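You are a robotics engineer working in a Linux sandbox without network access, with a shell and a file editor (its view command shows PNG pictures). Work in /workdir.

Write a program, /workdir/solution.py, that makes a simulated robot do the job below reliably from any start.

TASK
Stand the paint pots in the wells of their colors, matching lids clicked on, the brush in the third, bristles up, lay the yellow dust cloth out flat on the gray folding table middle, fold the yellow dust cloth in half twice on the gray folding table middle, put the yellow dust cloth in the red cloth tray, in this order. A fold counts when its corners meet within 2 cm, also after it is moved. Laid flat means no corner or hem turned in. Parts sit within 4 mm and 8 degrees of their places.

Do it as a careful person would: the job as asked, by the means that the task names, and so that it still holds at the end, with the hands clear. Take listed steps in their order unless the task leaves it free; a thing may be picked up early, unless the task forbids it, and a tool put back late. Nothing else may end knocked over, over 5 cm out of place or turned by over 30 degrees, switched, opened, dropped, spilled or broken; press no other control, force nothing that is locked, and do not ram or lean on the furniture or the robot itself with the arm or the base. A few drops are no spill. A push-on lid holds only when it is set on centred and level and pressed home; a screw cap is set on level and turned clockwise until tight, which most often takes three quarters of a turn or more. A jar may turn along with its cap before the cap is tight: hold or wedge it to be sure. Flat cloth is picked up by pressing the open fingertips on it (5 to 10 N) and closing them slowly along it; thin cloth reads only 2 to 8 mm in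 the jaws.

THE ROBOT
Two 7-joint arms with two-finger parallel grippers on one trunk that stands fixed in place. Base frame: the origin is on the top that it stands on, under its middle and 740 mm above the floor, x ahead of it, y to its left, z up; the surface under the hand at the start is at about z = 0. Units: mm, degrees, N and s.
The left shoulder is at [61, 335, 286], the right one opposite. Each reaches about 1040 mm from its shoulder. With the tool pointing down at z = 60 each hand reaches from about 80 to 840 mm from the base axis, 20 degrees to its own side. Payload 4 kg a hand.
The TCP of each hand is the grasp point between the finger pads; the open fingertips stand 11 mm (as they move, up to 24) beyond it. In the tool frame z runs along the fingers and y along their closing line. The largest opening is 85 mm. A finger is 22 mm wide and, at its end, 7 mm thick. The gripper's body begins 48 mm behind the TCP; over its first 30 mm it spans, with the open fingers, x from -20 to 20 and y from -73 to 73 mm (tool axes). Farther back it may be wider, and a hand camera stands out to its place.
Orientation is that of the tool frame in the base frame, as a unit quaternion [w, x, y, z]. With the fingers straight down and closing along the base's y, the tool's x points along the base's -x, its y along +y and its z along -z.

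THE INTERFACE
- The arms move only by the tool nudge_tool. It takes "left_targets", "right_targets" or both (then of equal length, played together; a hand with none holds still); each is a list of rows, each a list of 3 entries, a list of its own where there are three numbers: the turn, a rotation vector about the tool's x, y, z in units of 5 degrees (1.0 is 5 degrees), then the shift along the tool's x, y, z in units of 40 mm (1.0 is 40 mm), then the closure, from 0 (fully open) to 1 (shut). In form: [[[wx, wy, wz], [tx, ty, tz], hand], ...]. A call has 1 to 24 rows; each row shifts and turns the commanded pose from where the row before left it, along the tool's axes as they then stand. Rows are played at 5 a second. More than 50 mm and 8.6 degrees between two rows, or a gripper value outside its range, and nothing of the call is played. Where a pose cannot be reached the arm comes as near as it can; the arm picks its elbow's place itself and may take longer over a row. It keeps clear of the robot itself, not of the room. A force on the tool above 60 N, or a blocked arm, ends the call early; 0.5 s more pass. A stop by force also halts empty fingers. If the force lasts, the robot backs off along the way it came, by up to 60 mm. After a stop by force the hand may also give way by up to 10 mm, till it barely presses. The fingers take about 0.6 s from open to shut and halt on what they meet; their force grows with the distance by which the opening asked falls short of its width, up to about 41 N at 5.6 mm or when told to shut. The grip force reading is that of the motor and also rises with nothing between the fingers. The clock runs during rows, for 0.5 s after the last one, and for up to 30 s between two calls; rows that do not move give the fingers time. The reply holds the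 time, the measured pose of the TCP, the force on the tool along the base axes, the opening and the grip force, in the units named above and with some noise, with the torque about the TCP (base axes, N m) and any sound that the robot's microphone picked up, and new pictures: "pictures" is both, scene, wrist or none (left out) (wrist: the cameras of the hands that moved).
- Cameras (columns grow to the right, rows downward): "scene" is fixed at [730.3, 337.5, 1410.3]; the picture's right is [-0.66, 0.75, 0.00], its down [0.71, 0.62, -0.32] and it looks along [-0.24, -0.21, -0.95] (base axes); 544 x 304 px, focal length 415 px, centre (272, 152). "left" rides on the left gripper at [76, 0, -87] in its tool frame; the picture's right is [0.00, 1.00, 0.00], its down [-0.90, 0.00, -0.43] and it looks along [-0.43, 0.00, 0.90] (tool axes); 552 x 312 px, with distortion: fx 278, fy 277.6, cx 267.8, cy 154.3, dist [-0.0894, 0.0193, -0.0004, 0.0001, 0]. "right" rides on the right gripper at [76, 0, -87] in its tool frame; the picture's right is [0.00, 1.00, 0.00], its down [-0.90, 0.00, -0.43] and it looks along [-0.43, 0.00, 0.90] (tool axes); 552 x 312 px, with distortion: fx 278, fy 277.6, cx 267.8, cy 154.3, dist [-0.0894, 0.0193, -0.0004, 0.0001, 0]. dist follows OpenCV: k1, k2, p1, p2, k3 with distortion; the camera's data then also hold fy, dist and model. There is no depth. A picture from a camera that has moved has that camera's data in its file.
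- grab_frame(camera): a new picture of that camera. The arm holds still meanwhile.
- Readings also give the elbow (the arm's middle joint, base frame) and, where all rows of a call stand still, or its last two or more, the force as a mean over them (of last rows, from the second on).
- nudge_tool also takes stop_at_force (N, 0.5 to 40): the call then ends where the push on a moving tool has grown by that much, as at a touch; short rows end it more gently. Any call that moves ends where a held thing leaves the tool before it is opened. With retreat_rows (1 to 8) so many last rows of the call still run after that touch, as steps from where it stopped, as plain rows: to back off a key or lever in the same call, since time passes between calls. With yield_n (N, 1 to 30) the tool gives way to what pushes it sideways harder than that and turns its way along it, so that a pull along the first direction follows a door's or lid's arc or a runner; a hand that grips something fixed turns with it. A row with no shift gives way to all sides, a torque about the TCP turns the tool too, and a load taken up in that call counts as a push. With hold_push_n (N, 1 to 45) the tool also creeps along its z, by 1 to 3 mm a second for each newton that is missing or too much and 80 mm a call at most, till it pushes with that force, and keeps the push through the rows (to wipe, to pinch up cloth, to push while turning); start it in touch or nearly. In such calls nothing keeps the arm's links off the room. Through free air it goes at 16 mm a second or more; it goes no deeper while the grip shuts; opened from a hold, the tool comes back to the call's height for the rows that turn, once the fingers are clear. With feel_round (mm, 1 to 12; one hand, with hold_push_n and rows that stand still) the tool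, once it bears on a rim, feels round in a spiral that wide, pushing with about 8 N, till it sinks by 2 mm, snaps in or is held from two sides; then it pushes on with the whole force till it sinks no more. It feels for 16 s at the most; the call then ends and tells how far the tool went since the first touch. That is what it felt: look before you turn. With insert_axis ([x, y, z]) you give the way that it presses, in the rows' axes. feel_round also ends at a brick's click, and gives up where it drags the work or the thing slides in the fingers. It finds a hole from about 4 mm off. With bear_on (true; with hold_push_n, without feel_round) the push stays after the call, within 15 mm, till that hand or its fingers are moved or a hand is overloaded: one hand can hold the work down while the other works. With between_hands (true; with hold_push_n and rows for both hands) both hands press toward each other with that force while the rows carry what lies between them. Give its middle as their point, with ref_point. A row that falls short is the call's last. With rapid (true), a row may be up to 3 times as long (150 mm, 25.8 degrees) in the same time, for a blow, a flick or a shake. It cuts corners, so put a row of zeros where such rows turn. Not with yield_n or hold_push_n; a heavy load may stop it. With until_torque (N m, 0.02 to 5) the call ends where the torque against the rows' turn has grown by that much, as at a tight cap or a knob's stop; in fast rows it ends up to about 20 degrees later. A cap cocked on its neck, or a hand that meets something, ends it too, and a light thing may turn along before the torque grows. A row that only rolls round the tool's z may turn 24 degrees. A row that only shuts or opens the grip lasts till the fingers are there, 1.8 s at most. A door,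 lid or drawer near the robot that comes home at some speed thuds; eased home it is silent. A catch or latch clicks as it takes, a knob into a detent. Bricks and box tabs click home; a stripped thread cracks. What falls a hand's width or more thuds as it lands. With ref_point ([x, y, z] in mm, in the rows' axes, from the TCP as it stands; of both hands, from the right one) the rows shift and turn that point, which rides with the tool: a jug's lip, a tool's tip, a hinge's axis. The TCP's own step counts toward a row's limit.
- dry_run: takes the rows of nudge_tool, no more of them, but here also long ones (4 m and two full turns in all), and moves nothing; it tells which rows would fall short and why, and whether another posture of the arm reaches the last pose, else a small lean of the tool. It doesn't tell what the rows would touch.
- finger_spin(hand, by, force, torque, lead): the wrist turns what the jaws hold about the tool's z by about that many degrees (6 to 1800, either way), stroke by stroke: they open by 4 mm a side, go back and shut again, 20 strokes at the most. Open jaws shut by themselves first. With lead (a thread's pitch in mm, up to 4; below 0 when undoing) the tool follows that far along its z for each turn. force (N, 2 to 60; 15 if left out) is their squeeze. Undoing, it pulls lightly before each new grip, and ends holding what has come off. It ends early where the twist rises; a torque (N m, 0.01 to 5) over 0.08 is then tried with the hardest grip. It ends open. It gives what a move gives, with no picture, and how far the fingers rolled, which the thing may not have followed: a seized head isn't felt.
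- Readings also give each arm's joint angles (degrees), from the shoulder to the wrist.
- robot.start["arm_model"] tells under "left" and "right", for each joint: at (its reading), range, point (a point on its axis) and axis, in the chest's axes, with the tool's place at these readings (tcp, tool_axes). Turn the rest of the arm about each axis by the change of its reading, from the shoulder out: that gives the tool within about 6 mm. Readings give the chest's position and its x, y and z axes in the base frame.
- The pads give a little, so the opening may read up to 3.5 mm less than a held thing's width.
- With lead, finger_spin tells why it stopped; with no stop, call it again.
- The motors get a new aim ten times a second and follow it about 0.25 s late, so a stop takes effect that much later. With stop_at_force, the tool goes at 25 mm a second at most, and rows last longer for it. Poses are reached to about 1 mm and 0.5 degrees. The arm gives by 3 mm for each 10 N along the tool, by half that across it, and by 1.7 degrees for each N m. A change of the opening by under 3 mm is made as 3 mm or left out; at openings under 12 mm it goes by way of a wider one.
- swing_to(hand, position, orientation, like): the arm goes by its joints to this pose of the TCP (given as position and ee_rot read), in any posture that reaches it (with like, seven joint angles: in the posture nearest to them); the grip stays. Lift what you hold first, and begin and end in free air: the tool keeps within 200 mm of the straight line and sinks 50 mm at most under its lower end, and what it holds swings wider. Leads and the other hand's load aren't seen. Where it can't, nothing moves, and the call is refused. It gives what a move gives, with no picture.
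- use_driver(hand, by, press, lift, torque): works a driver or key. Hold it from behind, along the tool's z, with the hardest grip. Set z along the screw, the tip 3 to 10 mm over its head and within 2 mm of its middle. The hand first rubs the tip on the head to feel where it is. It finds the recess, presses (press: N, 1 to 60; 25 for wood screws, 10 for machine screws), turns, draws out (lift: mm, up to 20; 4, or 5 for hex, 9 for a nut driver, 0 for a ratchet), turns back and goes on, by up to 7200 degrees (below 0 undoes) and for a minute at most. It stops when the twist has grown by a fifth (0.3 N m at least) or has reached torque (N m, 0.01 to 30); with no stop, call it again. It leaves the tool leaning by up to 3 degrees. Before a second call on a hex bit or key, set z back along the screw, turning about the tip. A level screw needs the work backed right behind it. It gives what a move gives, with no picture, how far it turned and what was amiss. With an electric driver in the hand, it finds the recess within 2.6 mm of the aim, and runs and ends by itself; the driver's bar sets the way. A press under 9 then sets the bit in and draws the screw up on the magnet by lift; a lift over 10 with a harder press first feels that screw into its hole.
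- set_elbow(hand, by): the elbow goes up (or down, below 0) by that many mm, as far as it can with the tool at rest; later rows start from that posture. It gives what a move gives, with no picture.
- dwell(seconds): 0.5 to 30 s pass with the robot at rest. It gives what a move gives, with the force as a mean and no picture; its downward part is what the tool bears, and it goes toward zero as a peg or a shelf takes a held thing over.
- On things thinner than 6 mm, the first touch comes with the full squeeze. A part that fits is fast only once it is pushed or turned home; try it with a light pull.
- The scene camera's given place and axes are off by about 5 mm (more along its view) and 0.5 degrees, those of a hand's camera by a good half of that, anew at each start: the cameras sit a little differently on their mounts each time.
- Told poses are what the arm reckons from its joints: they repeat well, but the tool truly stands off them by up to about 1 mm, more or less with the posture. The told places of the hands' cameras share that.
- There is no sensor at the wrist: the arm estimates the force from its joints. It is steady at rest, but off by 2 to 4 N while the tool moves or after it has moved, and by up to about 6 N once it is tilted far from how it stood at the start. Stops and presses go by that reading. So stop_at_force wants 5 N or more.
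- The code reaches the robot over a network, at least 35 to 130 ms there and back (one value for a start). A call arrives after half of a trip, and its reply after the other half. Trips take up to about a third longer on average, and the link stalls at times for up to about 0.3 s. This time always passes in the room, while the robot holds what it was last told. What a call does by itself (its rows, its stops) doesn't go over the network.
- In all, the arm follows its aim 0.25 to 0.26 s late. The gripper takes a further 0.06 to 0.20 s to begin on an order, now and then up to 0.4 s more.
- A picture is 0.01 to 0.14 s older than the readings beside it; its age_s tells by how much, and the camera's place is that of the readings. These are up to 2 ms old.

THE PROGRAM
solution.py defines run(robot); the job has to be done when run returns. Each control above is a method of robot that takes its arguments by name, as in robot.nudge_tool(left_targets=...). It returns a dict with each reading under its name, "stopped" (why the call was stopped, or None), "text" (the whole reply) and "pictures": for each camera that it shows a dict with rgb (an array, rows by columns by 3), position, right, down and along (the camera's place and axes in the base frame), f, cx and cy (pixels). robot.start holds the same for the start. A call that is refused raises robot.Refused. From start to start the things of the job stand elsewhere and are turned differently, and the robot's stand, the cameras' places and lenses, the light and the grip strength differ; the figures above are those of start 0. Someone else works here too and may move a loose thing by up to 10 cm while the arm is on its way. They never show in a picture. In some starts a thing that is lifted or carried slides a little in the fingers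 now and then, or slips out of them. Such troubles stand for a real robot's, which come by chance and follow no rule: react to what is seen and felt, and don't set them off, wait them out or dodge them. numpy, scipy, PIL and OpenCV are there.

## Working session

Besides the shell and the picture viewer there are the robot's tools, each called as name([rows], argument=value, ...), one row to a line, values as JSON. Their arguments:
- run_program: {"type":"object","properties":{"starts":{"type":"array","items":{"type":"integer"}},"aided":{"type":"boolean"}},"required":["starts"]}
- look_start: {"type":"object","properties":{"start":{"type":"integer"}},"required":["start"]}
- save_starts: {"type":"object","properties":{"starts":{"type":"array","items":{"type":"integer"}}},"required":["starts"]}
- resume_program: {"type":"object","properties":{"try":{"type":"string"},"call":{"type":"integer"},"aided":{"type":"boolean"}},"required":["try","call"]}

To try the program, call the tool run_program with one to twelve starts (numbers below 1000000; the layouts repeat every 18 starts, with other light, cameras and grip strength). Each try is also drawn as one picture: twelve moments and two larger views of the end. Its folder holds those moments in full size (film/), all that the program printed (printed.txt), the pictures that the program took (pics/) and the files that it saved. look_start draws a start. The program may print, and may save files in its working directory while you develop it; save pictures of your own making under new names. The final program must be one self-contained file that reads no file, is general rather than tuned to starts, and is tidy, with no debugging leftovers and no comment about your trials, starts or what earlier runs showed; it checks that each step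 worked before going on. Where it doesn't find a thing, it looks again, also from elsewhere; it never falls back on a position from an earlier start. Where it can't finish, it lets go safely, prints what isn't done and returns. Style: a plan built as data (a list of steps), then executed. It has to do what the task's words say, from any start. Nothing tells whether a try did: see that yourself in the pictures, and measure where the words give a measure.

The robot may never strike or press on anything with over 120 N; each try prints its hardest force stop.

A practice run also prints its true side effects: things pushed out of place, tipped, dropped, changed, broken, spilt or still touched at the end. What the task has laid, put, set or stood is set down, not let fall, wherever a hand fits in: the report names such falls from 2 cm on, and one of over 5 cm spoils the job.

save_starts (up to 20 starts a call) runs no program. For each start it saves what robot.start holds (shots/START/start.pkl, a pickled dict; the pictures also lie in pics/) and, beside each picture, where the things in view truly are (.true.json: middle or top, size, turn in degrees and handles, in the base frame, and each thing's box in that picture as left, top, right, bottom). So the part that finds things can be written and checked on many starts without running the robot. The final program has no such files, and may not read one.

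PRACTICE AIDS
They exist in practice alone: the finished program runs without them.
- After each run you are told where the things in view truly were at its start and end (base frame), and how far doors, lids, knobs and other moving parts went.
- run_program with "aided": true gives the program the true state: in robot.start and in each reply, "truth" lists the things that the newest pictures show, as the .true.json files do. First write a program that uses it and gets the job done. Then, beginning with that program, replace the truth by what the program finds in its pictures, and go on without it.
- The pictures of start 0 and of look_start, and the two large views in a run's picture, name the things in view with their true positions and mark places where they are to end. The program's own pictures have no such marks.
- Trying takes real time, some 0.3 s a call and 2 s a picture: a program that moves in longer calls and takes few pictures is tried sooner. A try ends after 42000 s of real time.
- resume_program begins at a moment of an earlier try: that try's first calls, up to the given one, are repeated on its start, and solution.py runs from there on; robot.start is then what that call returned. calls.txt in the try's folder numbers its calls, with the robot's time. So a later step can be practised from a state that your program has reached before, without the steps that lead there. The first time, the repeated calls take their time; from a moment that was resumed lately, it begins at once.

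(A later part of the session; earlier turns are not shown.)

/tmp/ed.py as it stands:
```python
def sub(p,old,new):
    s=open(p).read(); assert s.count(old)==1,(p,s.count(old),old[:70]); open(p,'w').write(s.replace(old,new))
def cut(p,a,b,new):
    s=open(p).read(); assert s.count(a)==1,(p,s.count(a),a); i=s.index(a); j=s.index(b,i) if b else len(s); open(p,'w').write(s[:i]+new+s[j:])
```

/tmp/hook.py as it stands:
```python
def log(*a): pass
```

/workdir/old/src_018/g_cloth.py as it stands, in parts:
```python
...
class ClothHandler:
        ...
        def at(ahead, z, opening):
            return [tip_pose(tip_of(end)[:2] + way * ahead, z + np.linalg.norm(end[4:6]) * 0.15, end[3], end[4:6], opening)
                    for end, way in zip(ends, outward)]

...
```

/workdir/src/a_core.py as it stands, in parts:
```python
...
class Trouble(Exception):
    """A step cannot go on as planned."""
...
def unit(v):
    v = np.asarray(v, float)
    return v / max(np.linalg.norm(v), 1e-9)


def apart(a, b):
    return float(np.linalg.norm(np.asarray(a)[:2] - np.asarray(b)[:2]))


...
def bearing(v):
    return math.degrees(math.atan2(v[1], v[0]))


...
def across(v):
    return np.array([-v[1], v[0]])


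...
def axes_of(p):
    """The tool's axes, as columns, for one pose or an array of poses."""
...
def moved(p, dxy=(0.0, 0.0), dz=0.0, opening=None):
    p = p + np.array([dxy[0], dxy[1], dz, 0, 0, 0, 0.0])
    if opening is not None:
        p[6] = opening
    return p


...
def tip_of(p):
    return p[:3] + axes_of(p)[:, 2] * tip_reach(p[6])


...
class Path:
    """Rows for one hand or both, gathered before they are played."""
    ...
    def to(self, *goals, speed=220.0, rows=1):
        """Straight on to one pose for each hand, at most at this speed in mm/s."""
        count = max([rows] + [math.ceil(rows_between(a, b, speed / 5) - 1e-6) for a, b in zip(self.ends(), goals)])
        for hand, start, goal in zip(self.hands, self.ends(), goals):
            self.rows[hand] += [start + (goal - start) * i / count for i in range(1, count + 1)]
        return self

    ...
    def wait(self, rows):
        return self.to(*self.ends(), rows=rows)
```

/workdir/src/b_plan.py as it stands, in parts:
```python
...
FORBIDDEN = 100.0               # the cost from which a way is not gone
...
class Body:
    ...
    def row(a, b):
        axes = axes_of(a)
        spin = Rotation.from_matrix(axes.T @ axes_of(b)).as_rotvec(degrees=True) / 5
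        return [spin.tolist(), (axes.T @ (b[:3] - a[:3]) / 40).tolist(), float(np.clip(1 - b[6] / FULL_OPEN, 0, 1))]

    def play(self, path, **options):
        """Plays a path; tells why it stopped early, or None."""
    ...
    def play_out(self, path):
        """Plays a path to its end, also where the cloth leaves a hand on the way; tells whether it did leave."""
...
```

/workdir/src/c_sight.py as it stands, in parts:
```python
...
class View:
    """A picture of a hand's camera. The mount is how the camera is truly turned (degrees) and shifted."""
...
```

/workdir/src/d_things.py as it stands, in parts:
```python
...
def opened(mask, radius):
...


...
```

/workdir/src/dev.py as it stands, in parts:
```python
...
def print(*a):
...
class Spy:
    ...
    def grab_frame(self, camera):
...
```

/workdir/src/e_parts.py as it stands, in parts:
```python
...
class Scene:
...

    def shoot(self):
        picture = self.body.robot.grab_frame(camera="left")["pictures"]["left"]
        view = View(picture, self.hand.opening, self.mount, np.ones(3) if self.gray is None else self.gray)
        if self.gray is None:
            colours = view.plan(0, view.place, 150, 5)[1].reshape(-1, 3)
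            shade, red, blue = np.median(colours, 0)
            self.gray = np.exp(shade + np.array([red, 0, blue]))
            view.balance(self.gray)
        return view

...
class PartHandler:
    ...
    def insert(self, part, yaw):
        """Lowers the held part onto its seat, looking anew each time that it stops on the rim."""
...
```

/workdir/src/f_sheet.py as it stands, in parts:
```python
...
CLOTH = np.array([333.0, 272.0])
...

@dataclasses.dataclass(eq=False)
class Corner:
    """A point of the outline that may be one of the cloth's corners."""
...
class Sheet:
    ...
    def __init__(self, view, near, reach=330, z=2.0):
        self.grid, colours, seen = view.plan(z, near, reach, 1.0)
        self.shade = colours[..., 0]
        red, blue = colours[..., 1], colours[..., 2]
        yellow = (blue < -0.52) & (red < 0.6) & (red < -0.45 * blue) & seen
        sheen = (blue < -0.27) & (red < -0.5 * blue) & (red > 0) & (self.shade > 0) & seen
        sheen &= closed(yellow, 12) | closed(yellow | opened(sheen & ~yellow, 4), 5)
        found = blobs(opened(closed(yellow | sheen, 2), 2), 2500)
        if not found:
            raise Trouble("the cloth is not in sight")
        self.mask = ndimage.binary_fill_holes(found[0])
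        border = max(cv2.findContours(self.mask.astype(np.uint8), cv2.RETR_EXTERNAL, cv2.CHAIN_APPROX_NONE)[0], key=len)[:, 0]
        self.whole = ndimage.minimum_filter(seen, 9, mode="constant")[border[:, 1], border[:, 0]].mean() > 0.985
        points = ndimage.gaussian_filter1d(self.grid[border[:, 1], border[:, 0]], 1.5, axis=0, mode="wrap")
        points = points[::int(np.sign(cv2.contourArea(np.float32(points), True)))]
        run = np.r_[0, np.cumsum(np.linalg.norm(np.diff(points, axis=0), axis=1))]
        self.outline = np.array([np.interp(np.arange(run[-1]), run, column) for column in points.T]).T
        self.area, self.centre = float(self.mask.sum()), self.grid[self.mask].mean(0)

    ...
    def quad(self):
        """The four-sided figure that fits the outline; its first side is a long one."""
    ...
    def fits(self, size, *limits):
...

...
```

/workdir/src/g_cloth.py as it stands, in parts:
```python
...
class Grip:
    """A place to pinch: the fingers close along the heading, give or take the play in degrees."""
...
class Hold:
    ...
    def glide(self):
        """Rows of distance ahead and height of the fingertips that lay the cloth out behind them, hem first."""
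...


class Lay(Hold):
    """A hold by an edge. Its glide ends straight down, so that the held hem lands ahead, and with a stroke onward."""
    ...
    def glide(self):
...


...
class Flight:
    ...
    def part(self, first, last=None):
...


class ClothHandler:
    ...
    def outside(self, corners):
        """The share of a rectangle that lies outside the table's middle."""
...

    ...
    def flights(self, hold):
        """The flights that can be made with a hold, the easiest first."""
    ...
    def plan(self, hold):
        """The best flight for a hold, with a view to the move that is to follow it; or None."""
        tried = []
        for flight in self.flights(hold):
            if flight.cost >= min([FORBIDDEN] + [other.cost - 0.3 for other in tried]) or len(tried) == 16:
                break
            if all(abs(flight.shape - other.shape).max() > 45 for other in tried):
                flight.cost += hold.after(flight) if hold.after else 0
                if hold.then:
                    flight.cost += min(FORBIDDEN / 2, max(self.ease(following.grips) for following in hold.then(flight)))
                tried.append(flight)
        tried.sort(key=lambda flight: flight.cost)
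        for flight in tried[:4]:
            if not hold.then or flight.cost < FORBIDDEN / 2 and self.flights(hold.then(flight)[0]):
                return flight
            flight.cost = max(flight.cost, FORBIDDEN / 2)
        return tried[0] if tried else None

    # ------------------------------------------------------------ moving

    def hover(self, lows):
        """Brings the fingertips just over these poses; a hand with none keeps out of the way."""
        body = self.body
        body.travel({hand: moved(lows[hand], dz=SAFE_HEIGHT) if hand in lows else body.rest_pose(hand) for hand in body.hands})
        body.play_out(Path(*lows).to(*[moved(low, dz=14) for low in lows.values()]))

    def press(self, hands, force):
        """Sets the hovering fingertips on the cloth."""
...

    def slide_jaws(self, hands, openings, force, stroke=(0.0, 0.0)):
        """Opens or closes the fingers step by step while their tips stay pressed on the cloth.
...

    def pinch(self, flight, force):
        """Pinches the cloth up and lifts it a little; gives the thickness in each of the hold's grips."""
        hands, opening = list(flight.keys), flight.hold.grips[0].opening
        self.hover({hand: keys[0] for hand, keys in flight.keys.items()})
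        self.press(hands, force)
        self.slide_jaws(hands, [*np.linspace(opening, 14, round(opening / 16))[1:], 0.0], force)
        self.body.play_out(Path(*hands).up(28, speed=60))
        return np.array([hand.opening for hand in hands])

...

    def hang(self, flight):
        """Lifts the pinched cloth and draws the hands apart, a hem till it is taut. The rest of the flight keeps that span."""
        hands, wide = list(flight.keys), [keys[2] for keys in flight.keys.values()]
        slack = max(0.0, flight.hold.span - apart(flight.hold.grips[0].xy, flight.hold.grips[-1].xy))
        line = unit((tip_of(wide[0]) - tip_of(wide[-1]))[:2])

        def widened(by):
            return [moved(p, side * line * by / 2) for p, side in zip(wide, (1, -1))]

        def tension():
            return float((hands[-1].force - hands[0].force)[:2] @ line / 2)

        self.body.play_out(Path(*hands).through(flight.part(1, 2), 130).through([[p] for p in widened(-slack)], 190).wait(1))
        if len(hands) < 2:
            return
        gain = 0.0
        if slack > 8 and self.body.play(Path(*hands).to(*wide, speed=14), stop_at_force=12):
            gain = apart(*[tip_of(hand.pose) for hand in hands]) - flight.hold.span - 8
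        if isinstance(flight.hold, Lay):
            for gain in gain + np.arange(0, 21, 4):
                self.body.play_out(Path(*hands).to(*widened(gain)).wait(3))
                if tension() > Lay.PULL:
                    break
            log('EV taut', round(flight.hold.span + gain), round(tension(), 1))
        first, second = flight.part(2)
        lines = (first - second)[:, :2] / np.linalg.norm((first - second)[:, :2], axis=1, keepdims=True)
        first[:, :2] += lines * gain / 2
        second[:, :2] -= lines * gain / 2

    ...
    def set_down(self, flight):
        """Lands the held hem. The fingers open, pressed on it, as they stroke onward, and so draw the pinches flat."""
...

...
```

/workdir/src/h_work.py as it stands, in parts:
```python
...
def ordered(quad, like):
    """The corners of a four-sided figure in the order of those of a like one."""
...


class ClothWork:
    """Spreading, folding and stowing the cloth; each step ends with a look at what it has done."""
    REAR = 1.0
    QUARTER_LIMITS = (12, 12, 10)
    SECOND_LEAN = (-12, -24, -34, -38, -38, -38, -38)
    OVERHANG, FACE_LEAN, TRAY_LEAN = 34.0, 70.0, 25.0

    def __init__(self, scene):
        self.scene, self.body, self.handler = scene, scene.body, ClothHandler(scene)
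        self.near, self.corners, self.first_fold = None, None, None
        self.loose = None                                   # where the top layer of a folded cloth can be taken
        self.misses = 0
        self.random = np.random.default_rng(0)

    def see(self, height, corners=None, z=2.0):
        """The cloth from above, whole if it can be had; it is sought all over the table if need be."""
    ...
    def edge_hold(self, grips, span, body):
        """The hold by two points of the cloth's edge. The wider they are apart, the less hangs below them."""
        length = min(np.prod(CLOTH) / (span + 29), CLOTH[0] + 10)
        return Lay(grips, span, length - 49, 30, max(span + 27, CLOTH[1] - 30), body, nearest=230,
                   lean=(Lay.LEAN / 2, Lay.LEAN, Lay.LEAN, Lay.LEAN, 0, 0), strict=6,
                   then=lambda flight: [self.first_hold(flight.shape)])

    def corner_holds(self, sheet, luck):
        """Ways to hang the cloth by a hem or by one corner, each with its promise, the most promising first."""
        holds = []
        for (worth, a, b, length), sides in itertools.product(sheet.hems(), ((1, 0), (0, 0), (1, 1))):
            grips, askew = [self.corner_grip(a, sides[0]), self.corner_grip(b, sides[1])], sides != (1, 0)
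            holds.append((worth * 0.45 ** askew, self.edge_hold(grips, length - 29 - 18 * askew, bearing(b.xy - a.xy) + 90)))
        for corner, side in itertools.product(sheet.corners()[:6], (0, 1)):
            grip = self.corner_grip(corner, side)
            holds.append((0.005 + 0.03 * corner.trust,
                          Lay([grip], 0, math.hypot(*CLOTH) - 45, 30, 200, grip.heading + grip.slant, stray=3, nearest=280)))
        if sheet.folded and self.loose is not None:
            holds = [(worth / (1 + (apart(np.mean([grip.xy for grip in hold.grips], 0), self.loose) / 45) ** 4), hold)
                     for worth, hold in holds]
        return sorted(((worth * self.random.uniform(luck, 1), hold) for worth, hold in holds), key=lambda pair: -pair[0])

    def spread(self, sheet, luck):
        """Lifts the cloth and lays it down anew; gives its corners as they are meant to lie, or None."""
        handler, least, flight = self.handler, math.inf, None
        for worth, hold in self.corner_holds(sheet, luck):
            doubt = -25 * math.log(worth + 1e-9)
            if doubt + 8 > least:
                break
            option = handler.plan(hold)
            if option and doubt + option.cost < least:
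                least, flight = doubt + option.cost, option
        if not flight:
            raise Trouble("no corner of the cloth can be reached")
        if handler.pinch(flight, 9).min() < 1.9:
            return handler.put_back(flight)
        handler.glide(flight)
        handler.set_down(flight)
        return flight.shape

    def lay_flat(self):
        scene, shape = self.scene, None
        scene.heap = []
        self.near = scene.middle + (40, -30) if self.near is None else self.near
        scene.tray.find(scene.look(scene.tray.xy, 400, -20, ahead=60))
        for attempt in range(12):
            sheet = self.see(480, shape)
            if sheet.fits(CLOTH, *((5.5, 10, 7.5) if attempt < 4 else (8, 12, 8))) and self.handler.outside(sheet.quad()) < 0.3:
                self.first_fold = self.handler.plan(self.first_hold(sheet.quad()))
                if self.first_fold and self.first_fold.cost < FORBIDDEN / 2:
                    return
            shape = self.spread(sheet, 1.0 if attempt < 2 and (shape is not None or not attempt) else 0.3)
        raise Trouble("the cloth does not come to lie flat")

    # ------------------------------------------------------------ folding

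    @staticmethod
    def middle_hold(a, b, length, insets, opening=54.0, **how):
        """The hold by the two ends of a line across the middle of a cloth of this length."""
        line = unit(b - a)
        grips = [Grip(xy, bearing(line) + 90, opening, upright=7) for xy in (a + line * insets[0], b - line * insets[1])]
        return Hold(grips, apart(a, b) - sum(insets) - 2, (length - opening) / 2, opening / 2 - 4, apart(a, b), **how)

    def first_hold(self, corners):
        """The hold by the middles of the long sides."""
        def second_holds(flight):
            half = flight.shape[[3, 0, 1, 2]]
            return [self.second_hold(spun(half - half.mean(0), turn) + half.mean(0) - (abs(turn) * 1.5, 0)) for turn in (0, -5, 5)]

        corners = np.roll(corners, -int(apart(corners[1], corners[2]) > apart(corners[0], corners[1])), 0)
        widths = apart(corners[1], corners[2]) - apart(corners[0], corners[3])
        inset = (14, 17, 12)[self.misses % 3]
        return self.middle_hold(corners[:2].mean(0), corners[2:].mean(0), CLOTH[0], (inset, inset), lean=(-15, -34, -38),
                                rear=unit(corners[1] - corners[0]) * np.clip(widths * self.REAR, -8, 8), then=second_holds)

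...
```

```bash
cd /workdir && python3 - <<'E'
import sys; sys.path.insert(0,'/tmp')
from ed import *
p='src/e_parts.py'
sub(p,'''    def shoot(self):
        picture = self.body.robot.grab_frame(camera="left")["pictures"]["left"]
        view = View(picture, self.hand.opening, self.mount, np.ones(3) if self.gray is None else self.gray)
''','''    def shoot(self, hand=None):
        hand = hand or self.hand
        picture = self.body.robot.grab_frame(camera=hand.side)["pictures"][hand.side]
        view = View(picture, hand.opening, self.mount * (hand is self.hand), np.ones(3) if self.gray is None else self.gray)
''')
p='src/f_sheet.py'
sub(p,'''@dataclasses.dataclass(eq=False)
class Corner:''','''def is_yellow(colours):
    red, blue = colours[..., 1], colours[..., 2]
    return (blue < -0.52) & (red < 0.6) & (red < -0.45 * blue)


def wings(view, hand):
    """How far a cloth that is pinched across its middle reaches to either side of the jaws: mostly, and at the most."""
    tip, line = tip_of(hand.pose)[:2], unit(axes_of(hand.pose)[:2, 1])
    out, aside, reaches = np.arange(40.0, 190), np.arange(-44.0, 45, 2), []
    for way in (line, -line):
        places = tip + out[:, None] * way + aside[:, None, None] * across(line)
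        colours, seen = view.at(np.dstack([places, np.full(places.shape[:2], 3.0)]))
        cloth = opened(is_yellow(colours) & seen, 1)
        ends = [out[row].max() for row in cloth if row.sum() > 50]
        reaches.append(np.percentile(ends, (50, 92)) if len(ends) > 4 else (math.nan, math.nan))
    return np.array(reaches)


@dataclasses.dataclass(eq=False)
class Corner:''')
sub(p,"        yellow = (blue < -0.52) & (red < 0.6) & (red < -0.45 * blue) & seen\n","        yellow = is_yellow(colours) & seen\n")
p='src/g_cloth.py'
cut(p,"        tried.sort(key=lambda flight: flight.cost)\n        for flight in tried[:4]:","    # ------------------------------------------------------------ moving",'''        tried.sort(key=lambda flight: flight.cost)
        best = None
        for flight in tried[:5]:
            if best and best.cost < flight.cost + 1.5:
                break
            if hold.then and flight.cost < FORBIDDEN / 2:
                following = self.flights(hold.then(flight)[0])
                flight.cost += min(following[0].cost, FORBIDDEN / 4) * 0.7 if following else FORBIDDEN / 2
            best = flight if not best or flight.cost < best.cost else best
        return best

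''')
cut(p,"    def pinch(self, flight, force):","    def hang(",'''    def rise_to(self, hands, height, speed):
        self.body.play_out(Path(*hands).to(*[moved(hand.aim, dz=height - tip_of(hand.aim)[2]) for hand in hands], speed=speed))

    def pinch(self, flight, force):
        """Pinches the cloth up and lifts it a little; gives the thickness in each of the hold's grips."""
        hands, opening = list(flight.keys), flight.hold.grips[0].opening
        self.hover({hand: keys[0] for hand, keys in flight.keys.items()})
        self.press(hands, force)
        self.slide_jaws(hands, [*np.linspace(opening, 14, max(2, round(opening / 16)))[1:], 0.0], force)
        self.rise_to(hands, 26, 60)
        return np.array([hand.opening for hand in hands])

    def put_back(self, flight, opening):
        """Undoes a pinch: the fingers draw the cloth flat again as they open."""
        hands = list(flight.keys)
        self.rise_to(hands, 4, 60)
        self.body.play(Path(*hands).wait(3), hold_push_n=7)
        self.slide_jaws(hands, np.linspace(14, opening, round(opening / 14)), 7)
        self.rise_to(hands, 35, 90)

''')
cut(p,"        gain = 0.0\n        if slack > 8","        first, second = flight.part(2)",'''        gain = -min(slack, 16) * isinstance(flight.hold, Lay)
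        if slack + gain > 8 and self.body.play(Path(*hands).to(*widened(gain), speed=14), stop_at_force=12):
            gain = apart(*[tip_of(hand.pose) for hand in hands]) - flight.hold.span - 8
        if isinstance(flight.hold, Lay):
            for gain in np.arange(gain, min(gain + 37, 21), 4):
                self.body.play_out(Path(*hands).to(*widened(gain)).wait(3))
                if tension() > Lay.PULL:
                    break
            log('EV taut', round(flight.hold.span + gain), round(tension(), 1))
''')
p='src/h_work.py'
sub(p,"    REAR = 1.0\n","")
sub(p,"""        self.loose = None                                   # where the top layer of a folded cloth can be taken
        self.misses = 0
""","""        self.loose = None                                   # where the top layer of a folded cloth can be taken, and the way in
        self.awkward = []                                   # where the cloth has lain flat but could not be folded
        self.misses, self.creased = 0, False
""")
sub(p,"""strict=6,
                   then=lambda flight: [self.first_hold(flight.shape)])""","""strict=6,
                   then=lambda flight: [self.first_hold(flight.shape, 6.0)],
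                   after=lambda flight: 15 * sum(abs(ordered(quad, flight.shape) - flight.shape).max() < 50 for quad in self.awkward))""")
cut(p,"        if sheet.folded and self.loose is not None:","        return sorted(((worth","")
sub(p,'''        if handler.pinch(flight, 9).min() < 1.9:
            return handler.put_back(flight)
        handler.glide(flight)
        handler.set_down(flight)
        return flight.shape
''','''        return self.lay(flight, 9)

    def lay(self, flight, force):
        if self.handler.pinch(flight, force).min() < 1.6:
            return self.handler.put_back(flight, flight.hold.grips[0].opening + 2)
        self.loose = None
        self.handler.glide(flight)
        self.handler.set_down(flight)
        return flight.shape

    def unfold(self, attempt):
        """Opens a fold that is not true. A small, light pinch takes the top layer alone."""
        place, inward = self.loose
        grip = Grip(place + inward * (31, 46, 38)[attempt % 3], bearing(inward), 26 + 4 * attempt, slant=0.0)
        flight = self.handler.plan(Lay([grip], 0, 340, 40, 200, grip.heading, stray=3, nearest=280))
        return flight and self.lay(flight, 5 + attempt)
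''')
cut(p,"        for attempt in range(12):","    # ------------------------------------------------------------ folding",'''        for attempt in range(14):
            sheet = self.see(480, shape)
            limits = (18, 14, 9) if self.creased else (5.5, 10, 7.5) if attempt < 4 else (8, 12, 8)
            if sheet.fits(CLOTH, *limits) and self.handler.outside(sheet.quad()) < 0.3:
                self.first_fold = self.handler.plan(self.first_hold(sheet.quad()))
                if self.first_fold and self.first_fold.cost < FORBIDDEN / 2:
                    return
                self.awkward.append(sheet.quad())
            if self.loose and sheet.folded and attempt < 3:
                shape = self.unfold(attempt)
            else:
                shape = self.spread(sheet, 1.0 if attempt < 2 and (shape is not None or not attempt) else 0.3)
        raise Trouble("the cloth does not come to lie flat")

''')
sub(p,'''    def first_hold(self, corners):
        """The hold by the middles of the long sides."""''','''    def first_hold(self, corners, wider=None):
        """The hold by the middles of the long sides.

        A hem is a little wider for having been pulled taut. It had better come on top, since it then goes the longer way
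        round the second fold. If it is not measured, the hem between the first two corners is so much wider."""''')
cut(p,"        corners = np.roll(corners, -int(apart(corners[1], corners[2])","    def second_hold",'''        crosswise = apart(corners[1], corners[2]) > apart(corners[0], corners[1])
        corners = np.roll(corners, -int(crosswise), 0)
        wider = apart(corners[0], corners[3]) - apart(corners[1], corners[2]) if wider is None else -wider * crosswise
        inset = (14, 17, 12)[self.misses % 3]
        return self.middle_hold(corners[:2].mean(0), corners[2:].mean(0), CLOTH[0], (inset, inset), lean=(-15, -34, -38),
                                rear=unit(corners[0] - corners[1]) * np.clip(wider, -8, 8), then=second_holds)

''')
E
python3 - <<'E'
import numpy as np
# shape = hands' corners first: 0-1 is the held (short) hem -> crosswise -> rolled by -1: new0=old1,new1=old2,new2=old3,new3=old0 => held hem is new0-new3
print("held hem is corners[0]-corners[3] after the roll; rear must point to it: unit(c0-c1)*+wider")
E
sed -i 's/if wider is None else -wider \* crosswise/if wider is None else wider * crosswise/' src/h_work.py; grep -n "def opened" -A3 src/*.py
```

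```text
held hem is corners[0]-corners[3] after the roll; rear must point to it: unit(c0-c1)*+wider
src/d_things.py:27:def opened(mask, radius):
src/d_things.py-28-    return cv2.morphologyEx(mask.astype(np.uint8), cv2.MORPH_OPEN, disc(radius)) > 0
src/d_things.py-29-
src/d_things.py-30-
```

```bash
cd /workdir; wc -l src/*.py; cat build.sh; cat src/h_work.py
```

```text
   254 src/a_core.py
   346 src/b_plan.py
   183 src/c_sight.py
   280 src/d_things.py
    58 src/dev.py
    68 src/dev2.py
   376 src/e_parts.py
   151 src/f_sheet.py
   377 src/g_cloth.py
   275 src/h_work.py
    63 src/i_main.py
    94 src/x1.py
   126 src/x10.py
    83 src/x11.py
     9 src/x12.py
    77 src/x2.py
   127 src/x3.py
    85 src/x4.py
   135 src/x5.py
   183 src/x6.py
    17 src/x7.py
     5 src/x8.py
   127 src/x9.py
  3499 total
#!/bin/bash
# usage: build.sh [extra files...]
cd /workdir; cat src/[a-z]_*.py "$@" > solution.py; python3 -c "import ast;ast.parse(open('solution.py').read())"


# ---------------------------------------------------------------- the steps with the cloth
# A folded cloth's outline is kept in one order. Folded once: an open corner, the two ends of the crease, the other open
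# corner. Folded twice: the second crease's open end, the cloth's centre, the first crease's ends, the corners that meet.

HALF, QUARTER = np.array([274.0, 167.0]), np.array([168.0, 139.0])


def ordered(quad, like):
    """The corners of a four-sided figure in the order of those of a like one."""
    orders = [np.roll(quad[::step], shift, 0) for step in (1, -1) for shift in range(4)]
    return min(orders, key=lambda order: ((order - order.mean(0) - like + like.mean(0)) ** 2).sum())


class ClothWork:
    """Spreading, folding and stowing the cloth; each step ends with a look at what it has done."""
    QUARTER_LIMITS = (12, 12, 10)
    SECOND_LEAN = (-12, -24, -34, -38, -38, -38, -38)
    OVERHANG, FACE_LEAN, TRAY_LEAN = 34.0, 70.0, 25.0

    def __init__(self, scene):
        self.scene, self.body, self.handler = scene, scene.body, ClothHandler(scene)
        self.near, self.corners, self.first_fold = None, None, None
        self.loose = None                                   # where the top layer of a folded cloth can be taken, and the way in
        self.awkward = []                                   # where the cloth has lain flat but could not be folded
        self.misses, self.creased = 0, False
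        self.random = np.random.default_rng(0)

    def see(self, height, corners=None, z=2.0):
        """The cloth from above, whole if it can be had; it is sought all over the table if need be."""
        body, scene, yaw = self.body, self.scene, 0.0
        if corners is not None:
            self.near, yaw = corners.mean(0), np.clip(wrap(box_round(corners)[1] + 90, 180), -60, 60)
        if rows_between(body.right.aim, body.rest_pose(body.right)) > 0.5:
            body.travel({body.right: body.rest_pose(body.right)})
        spots, sheet = [spot[0] for spot in SURVEY + FURTHER], None
        for attempt in range(len(spots)):
            view = scene.look(self.near, height, yaw, ahead=0.17 * height)
            try:
                sheet = Sheet(view, self.near, z=z)
            except Trouble:
                self.near, height = np.array(spots[attempt], float), 500
                continue
            self.near = sheet.centre
            if sheet.whole or attempt >= 3:
                return sheet
            height, yaw = min(height + 50, 560), (yaw, 30, -30)[attempt]
        raise Trouble("the cloth was not found")

    # ------------------------------------------------------------ spreading

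    @staticmethod
    def corner_grip(corner, side):
        """The pinch near a corner that closes along its first or its second side."""
        along, turn = corner.sides[side], (1, -1)[side]
        angle = np.clip((corner.sides[1] - corner.sides[0]) % 360, 30, 90)
        depth = 30 + 12 / math.tan(math.radians(angle))
        return Grip(corner.xy + heading(along) * depth + heading(along + 90 * turn) * 12, along, 40, 15, slant=45 * turn)

    def edge_hold(self, grips, span, body):
        """The hold by two points of the cloth's edge. The wider they are apart, the less hangs below them."""
        length = min(np.prod(CLOTH) / (span + 29), CLOTH[0] + 10)
        return Lay(grips, span, length - 49, 30, max(span + 27, CLOTH[1] - 30), body, nearest=230,
                   lean=(Lay.LEAN / 2, Lay.LEAN, Lay.LEAN, Lay.LEAN, 0, 0), strict=6,
                   then=lambda flight: [self.first_hold(flight.shape, 6.0)],
                   after=lambda flight: 15 * sum(abs(ordered(quad, flight.shape) - flight.shape).max() < 50 for quad in self.awkward))

    def corner_holds(self, sheet, luck):
        """Ways to hang the cloth by a hem or by one corner, each with its promise, the most promising first."""
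        holds = []
        for (worth, a, b, length), sides in itertools.product(sheet.hems(), ((1, 0), (0, 0), (1, 1))):
            grips, askew = [self.corner_grip(a, sides[0]), self.corner_grip(b, sides[1])], sides != (1, 0)
            holds.append((worth * 0.45 ** askew, self.edge_hold(grips, length - 29 - 18 * askew, bearing(b.xy - a.xy) + 90)))
        for corner, side in itertools.product(sheet.corners()[:6], (0, 1)):
            grip = self.corner_grip(corner, side)
            holds.append((0.005 + 0.03 * corner.trust,
                          Lay([grip], 0, math.hypot(*CLOTH) - 45, 30, 200, grip.heading + grip.slant, stray=3, nearest=280)))
        return sorted(((worth * self.random.uniform(luck, 1), hold) for worth, hold in holds), key=lambda pair: -pair[0])

    def spread(self, sheet, luck):
        """Lifts the cloth and lays it down anew; gives its corners as they are meant to lie, or None."""
        handler, least, flight = self.handler, math.inf, None
        for worth, hold in self.corner_holds(sheet, luck):
            doubt = -25 * math.log(worth + 1e-9)
            if doubt + 8 > least:
                break
            option = handler.plan(hold)
            if option and doubt + option.cost < least:
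                least, flight = doubt + option.cost, option
        if not flight:
            raise Trouble("no corner of the cloth can be reached")
        return self.lay(flight, 9)

    def lay(self, flight, force):
        if self.handler.pinch(flight, force).min() < 1.6:
            return self.handler.put_back(flight, flight.hold.grips[0].opening + 2)
        self.loose = None
        self.handler.glide(flight)
        self.handler.set_down(flight)
        return flight.shape

    def unfold(self, attempt):
        """Opens a fold that is not true. A small, light pinch takes the top layer alone."""
        place, inward = self.loose
        grip = Grip(place + inward * (31, 46, 38)[attempt % 3], bearing(inward), 26 + 4 * attempt, slant=0.0)
        flight = self.handler.plan(Lay([grip], 0, 340, 40, 200, grip.heading, stray=3, nearest=280))
        return flight and self.lay(flight, 5 + attempt)

    def lay_flat(self):
        scene, shape = self.scene, None
        scene.heap = []
        self.near = scene.middle + (40, -30) if self.near is None else self.near
        scene.tray.find(scene.look(scene.tray.xy, 400, -20, ahead=60))
        for attempt in range(14):
            sheet = self.see(480, shape)
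            limits = (18, 14, 9) if self.creased else (5.5, 10, 7.5) if attempt < 4 else (8, 12, 8)
            if sheet.fits(CLOTH, *limits) and self.handler.outside(sheet.quad()) < 0.3:
                self.first_fold = self.handler.plan(self.first_hold(sheet.quad()))
                if self.first_fold and self.first_fold.cost < FORBIDDEN / 2:
                    return
                self.awkward.append(sheet.quad())
            if self.loose and sheet.folded and attempt < 3:
                shape = self.unfold(attempt)
            else:
                shape = self.spread(sheet, 1.0 if attempt < 2 and (shape is not None or not attempt) else 0.3)
        raise Trouble("the cloth does not come to lie flat")

    # ------------------------------------------------------------ folding

    @staticmethod
    def middle_hold(a, b, length, insets, opening=54.0, **how):
        """The hold by the two ends of a line across the middle of a cloth of this length."""
        line = unit(b - a)
        grips = [Grip(xy, bearing(line) + 90, opening, upright=7) for xy in (a + line * insets[0], b - line * insets[1])]
        return Hold(grips, apart(a, b) - sum(insets) - 2, (length - opening) / 2, opening / 2 - 4, apart(a, b), **how)

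    def first_hold(self, corners, wider=None):
        """The hold by the middles of the long sides.

        A hem is a little wider for having been pulled taut. It had better come on top, since it then goes the longer way
        round the second fold. If it is not measured, the hem between the first two corners is so much wider."""
        def second_holds(flight):
            half = flight.shape[[3, 0, 1, 2]]
            return [self.second_hold(spun(half - half.mean(0), turn) + half.mean(0) - (abs(turn) * 1.5, 0)) for turn in (0, -5, 5)]

        crosswise = apart(corners[1], corners[2]) > apart(corners[0], corners[1])
        corners = np.roll(corners, -int(crosswise), 0)
        wider = apart(corners[0], corners[3]) - apart(corners[1], corners[2]) if wider is None else wider * crosswise
        inset = (14, 17, 12)[self.misses % 3]
        return self.middle_hold(corners[:2].mean(0), corners[2:].mean(0), CLOTH[0], (inset, inset), lean=(-15, -34, -38),
                                rear=unit(corners[0] - corners[1]) * np.clip(wider, -8, 8), then=second_holds)

    def second_hold(self, half):
        """The hold by the middles of the open side and of the crease."""
        def turn_to_edge(flight):
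            corners = self.landed_quarter(flight)
            return (wrap(120 - bearing(corners[3] - corners[1])) / 110) ** 2

        return self.middle_hold(half[[0, 3]].mean(0), half[1:3].mean(0), CLOTH[1], (16, 14),
                                lean=self.SECOND_LEAN, after=turn_to_edge)

    @staticmethod
    def landed_quarter(flight):
        open_end = flight.part(-1)[0][0]
        first = apart(open_end, flight.shape[0]) < apart(open_end, flight.shape[1])
        return flight.shape[[0, 1, 2, 3] if first else [1, 0, 3, 2]]

    def fold_once(self):
        flight = self.first_fold
        if self.handler.pinch(flight, 8).min() < 2.2:
            self.misses += 1
            self.handler.put_back(flight)
            raise Trouble("the middles of the cloth's sides could not be taken")
        self.handler.glide(flight)
        self.handler.let_go(flight)
        self.check_half(flight.shape[[3, 0, 1, 2]], 16)

    def check_half(self, corners, limit):
        sheet = self.see(360, corners)
        self.corners = ordered(sheet.quad(), corners)
        self.loose = self.corners[[0, 3]].mean(0)
        if not sheet.fits(HALF, max(12, limit), 12, limit):
            raise Trouble("the first fold is not true")

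    def press_crease(self):
        a, b = self.corners[1:3]
        line, outward = unit(b - a), unit(a + b - self.corners[0] - self.corners[3])
        self.handler.pat(np.linspace(a + line * 13, b - line * 13, 10) - outward * 7, outward)
        self.check_half(self.corners, 10)

    def take_both_layers(self):
        """Pinches the cloth that is folded once; the jaws' readings tell whether they hold both layers."""
        for _ in range(2):
            flight = self.handler.plan(self.second_hold(self.corners))
            if flight:
                held = self.handler.gather(flight, 18)
                if held.min() > 2.8 and held.max() < 9.5:
                    return flight
                self.handler.put_back(flight)
                self.check_half(self.corners, 30)
        raise Trouble("both layers of the cloth could not be taken")

    def fold_again(self):
        flight = self.take_both_layers()
        self.handler.glide(flight)
        self.handler.let_go(flight)
        sheet = self.see(260, flight.shape, 3)
        self.corners = ordered(sheet.quad(), self.landed_quarter(flight))
        self.loose = self.corners[3]
        if not sheet.fits(QUARTER, *self.QUARTER_LIMITS):
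            raise Trouble("the second fold is not true")

    # ------------------------------------------------------------ into the tray

    def slide_to_edge(self):
        """Slides the folded cloth till the corners that meet stand out over the table's left edge."""
        edge, shape = self.scene.middle[1] + HALF_TABLE[1], self.corners - self.corners[3]
        shape = spun(shape, 120 - bearing(-shape[1]))
        for short in (14, 0, 0, 0):
            goal = shape + (400, edge + self.OVERHANG - short)
            self.handler.drag(self.corners, goal)
            quad = ordered(self.see(260, goal, 3).quad(), goal)
            self.corners = spun(shape - shape[1], bearing(quad[0] - quad[1] + quad[3] - quad[2])
                                - bearing(shape[0] - shape[1] + shape[3] - shape[2])) + quad[1]
            if abs(self.corners[3, 1] - edge - self.OVERHANG) < 4:
                return
        raise Trouble("the cloth did not come to the table's edge")

    def tray_flight(self):
        """The hand's keys from the grip on the corners that meet, over the table and down into the tray."""
        tray, corners, hand = self.scene.tray, self.corners, self.body.left
        outward = unit(corners[3] - corners[1])
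        facing, edge = bearing(outward), self.scene.middle[1] + HALF_TABLE[1]
        grip = corners[3] - outward * (corners[3, 1] - edge - 11 * abs(outward[0]) - 4) / outward[1]
        drop, slant = apart(grip, corners[1]), wrap(facing - bearing(corners[3] - corners[2]))
        ways, costs = [], []
        for turn, side, hanging, landing in itertools.product(range(4), (-90, 90), (20, 32, 44), (self.TRAY_LEAN, 16)):
            yaw = tray.yaw + 90 * turn
            course = facing + wrap(yaw + slant - facing)
            ahead, slack = heading(course), (np.roll(tray.INSIDE, turn) - QUARTER) / 2
            end = tray.xy + ahead * (drop - math.hypot(*QUARTER) / 2) \
                - spun((slack - np.minimum(20, slack)) * np.sign(heading(slant)), yaw)
            rise = ((0, 4, self.FACE_LEAN), (5, 50, self.FACE_LEAN - 15), (50, 160, 40), (110, drop + 125, 20))
            glide = ((drop + 26, drop + 125, hanging), (drop + 26, drop + 50, hanging), (drop - 6, drop + 2, hanging),
                     (drop / 2 - 16, drop / 2 + 4, (hanging + landing) / 2), (18, 38, landing), (0, 12, landing))
            ways.append([tip_pose(grip - outward * back, z, facing + side, -outward * lean) for back, z, lean in rise]
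                        + [tip_pose(end - ahead * back, z, course + side, -ahead * lean) for back, z, lean in glide])
            costs.append(abs(hanging - 30) / 20 + (self.TRAY_LEAN - landing) / 2 + turn % 2)
        costs = self.body.rate({hand: np.array(ways)}) + costs
        if costs.min() >= FORBIDDEN:
            raise Trouble("no way into the tray")
        return np.array(ways[np.argmin(costs)]), outward

    def stow(self):
        body, hand, tray = self.body, self.body.left, self.scene.tray
        tray.find(self.scene.look(tray.xy, 400, -20, ahead=60))
        self.slide_to_edge()
        keys, outward = self.tray_flight()
        beside = moved(keys[0], outward * 55, opening=70)
        body.travel({hand: moved(beside, dz=135)})
        body.play_out(Path(hand).to(beside).to(moved(keys[0], opening=70), speed=70).wait(1))
        body.play_out(Path(hand).grip(14, 4).grip(0).wait(2))
        if hand.opening < 2.5:
            body.play_out(Path(hand).grip(70, 3).to(beside, speed=70).up(135))
            raise Trouble("the fingers missed the folded cloth")
        body.play_out(Path(hand).through([keys[1:3]], 110).through([keys[3:5]], 190).through([keys[5:6]], 120).wait(5))
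        body.play_out(Path(hand).through([keys[6:8]], 130).through([keys[8:]], 80).wait(1))
        axes, loose = axes_of(hand.aim), moved(hand.aim, opening=32)
        loose[:3] += axes[:, 1] * np.sign(axes[2, 1]) * 14
        body.play_out(Path(hand).to(loose, rows=3).wait(2))
        body.play_out(Path(hand).to(loose - np.r_[axes[:, 2] * 45, np.zeros(4)], speed=70).up(90))
        inside = rectangle(tray.xy, tray.yaw, *tray.INSIDE)
        if not self.see(280, inside, tray.FLOOR + 3).fits(QUARTER, 20, 20, 20):
            raise Trouble("the cloth does not lie folded in the tray")
```

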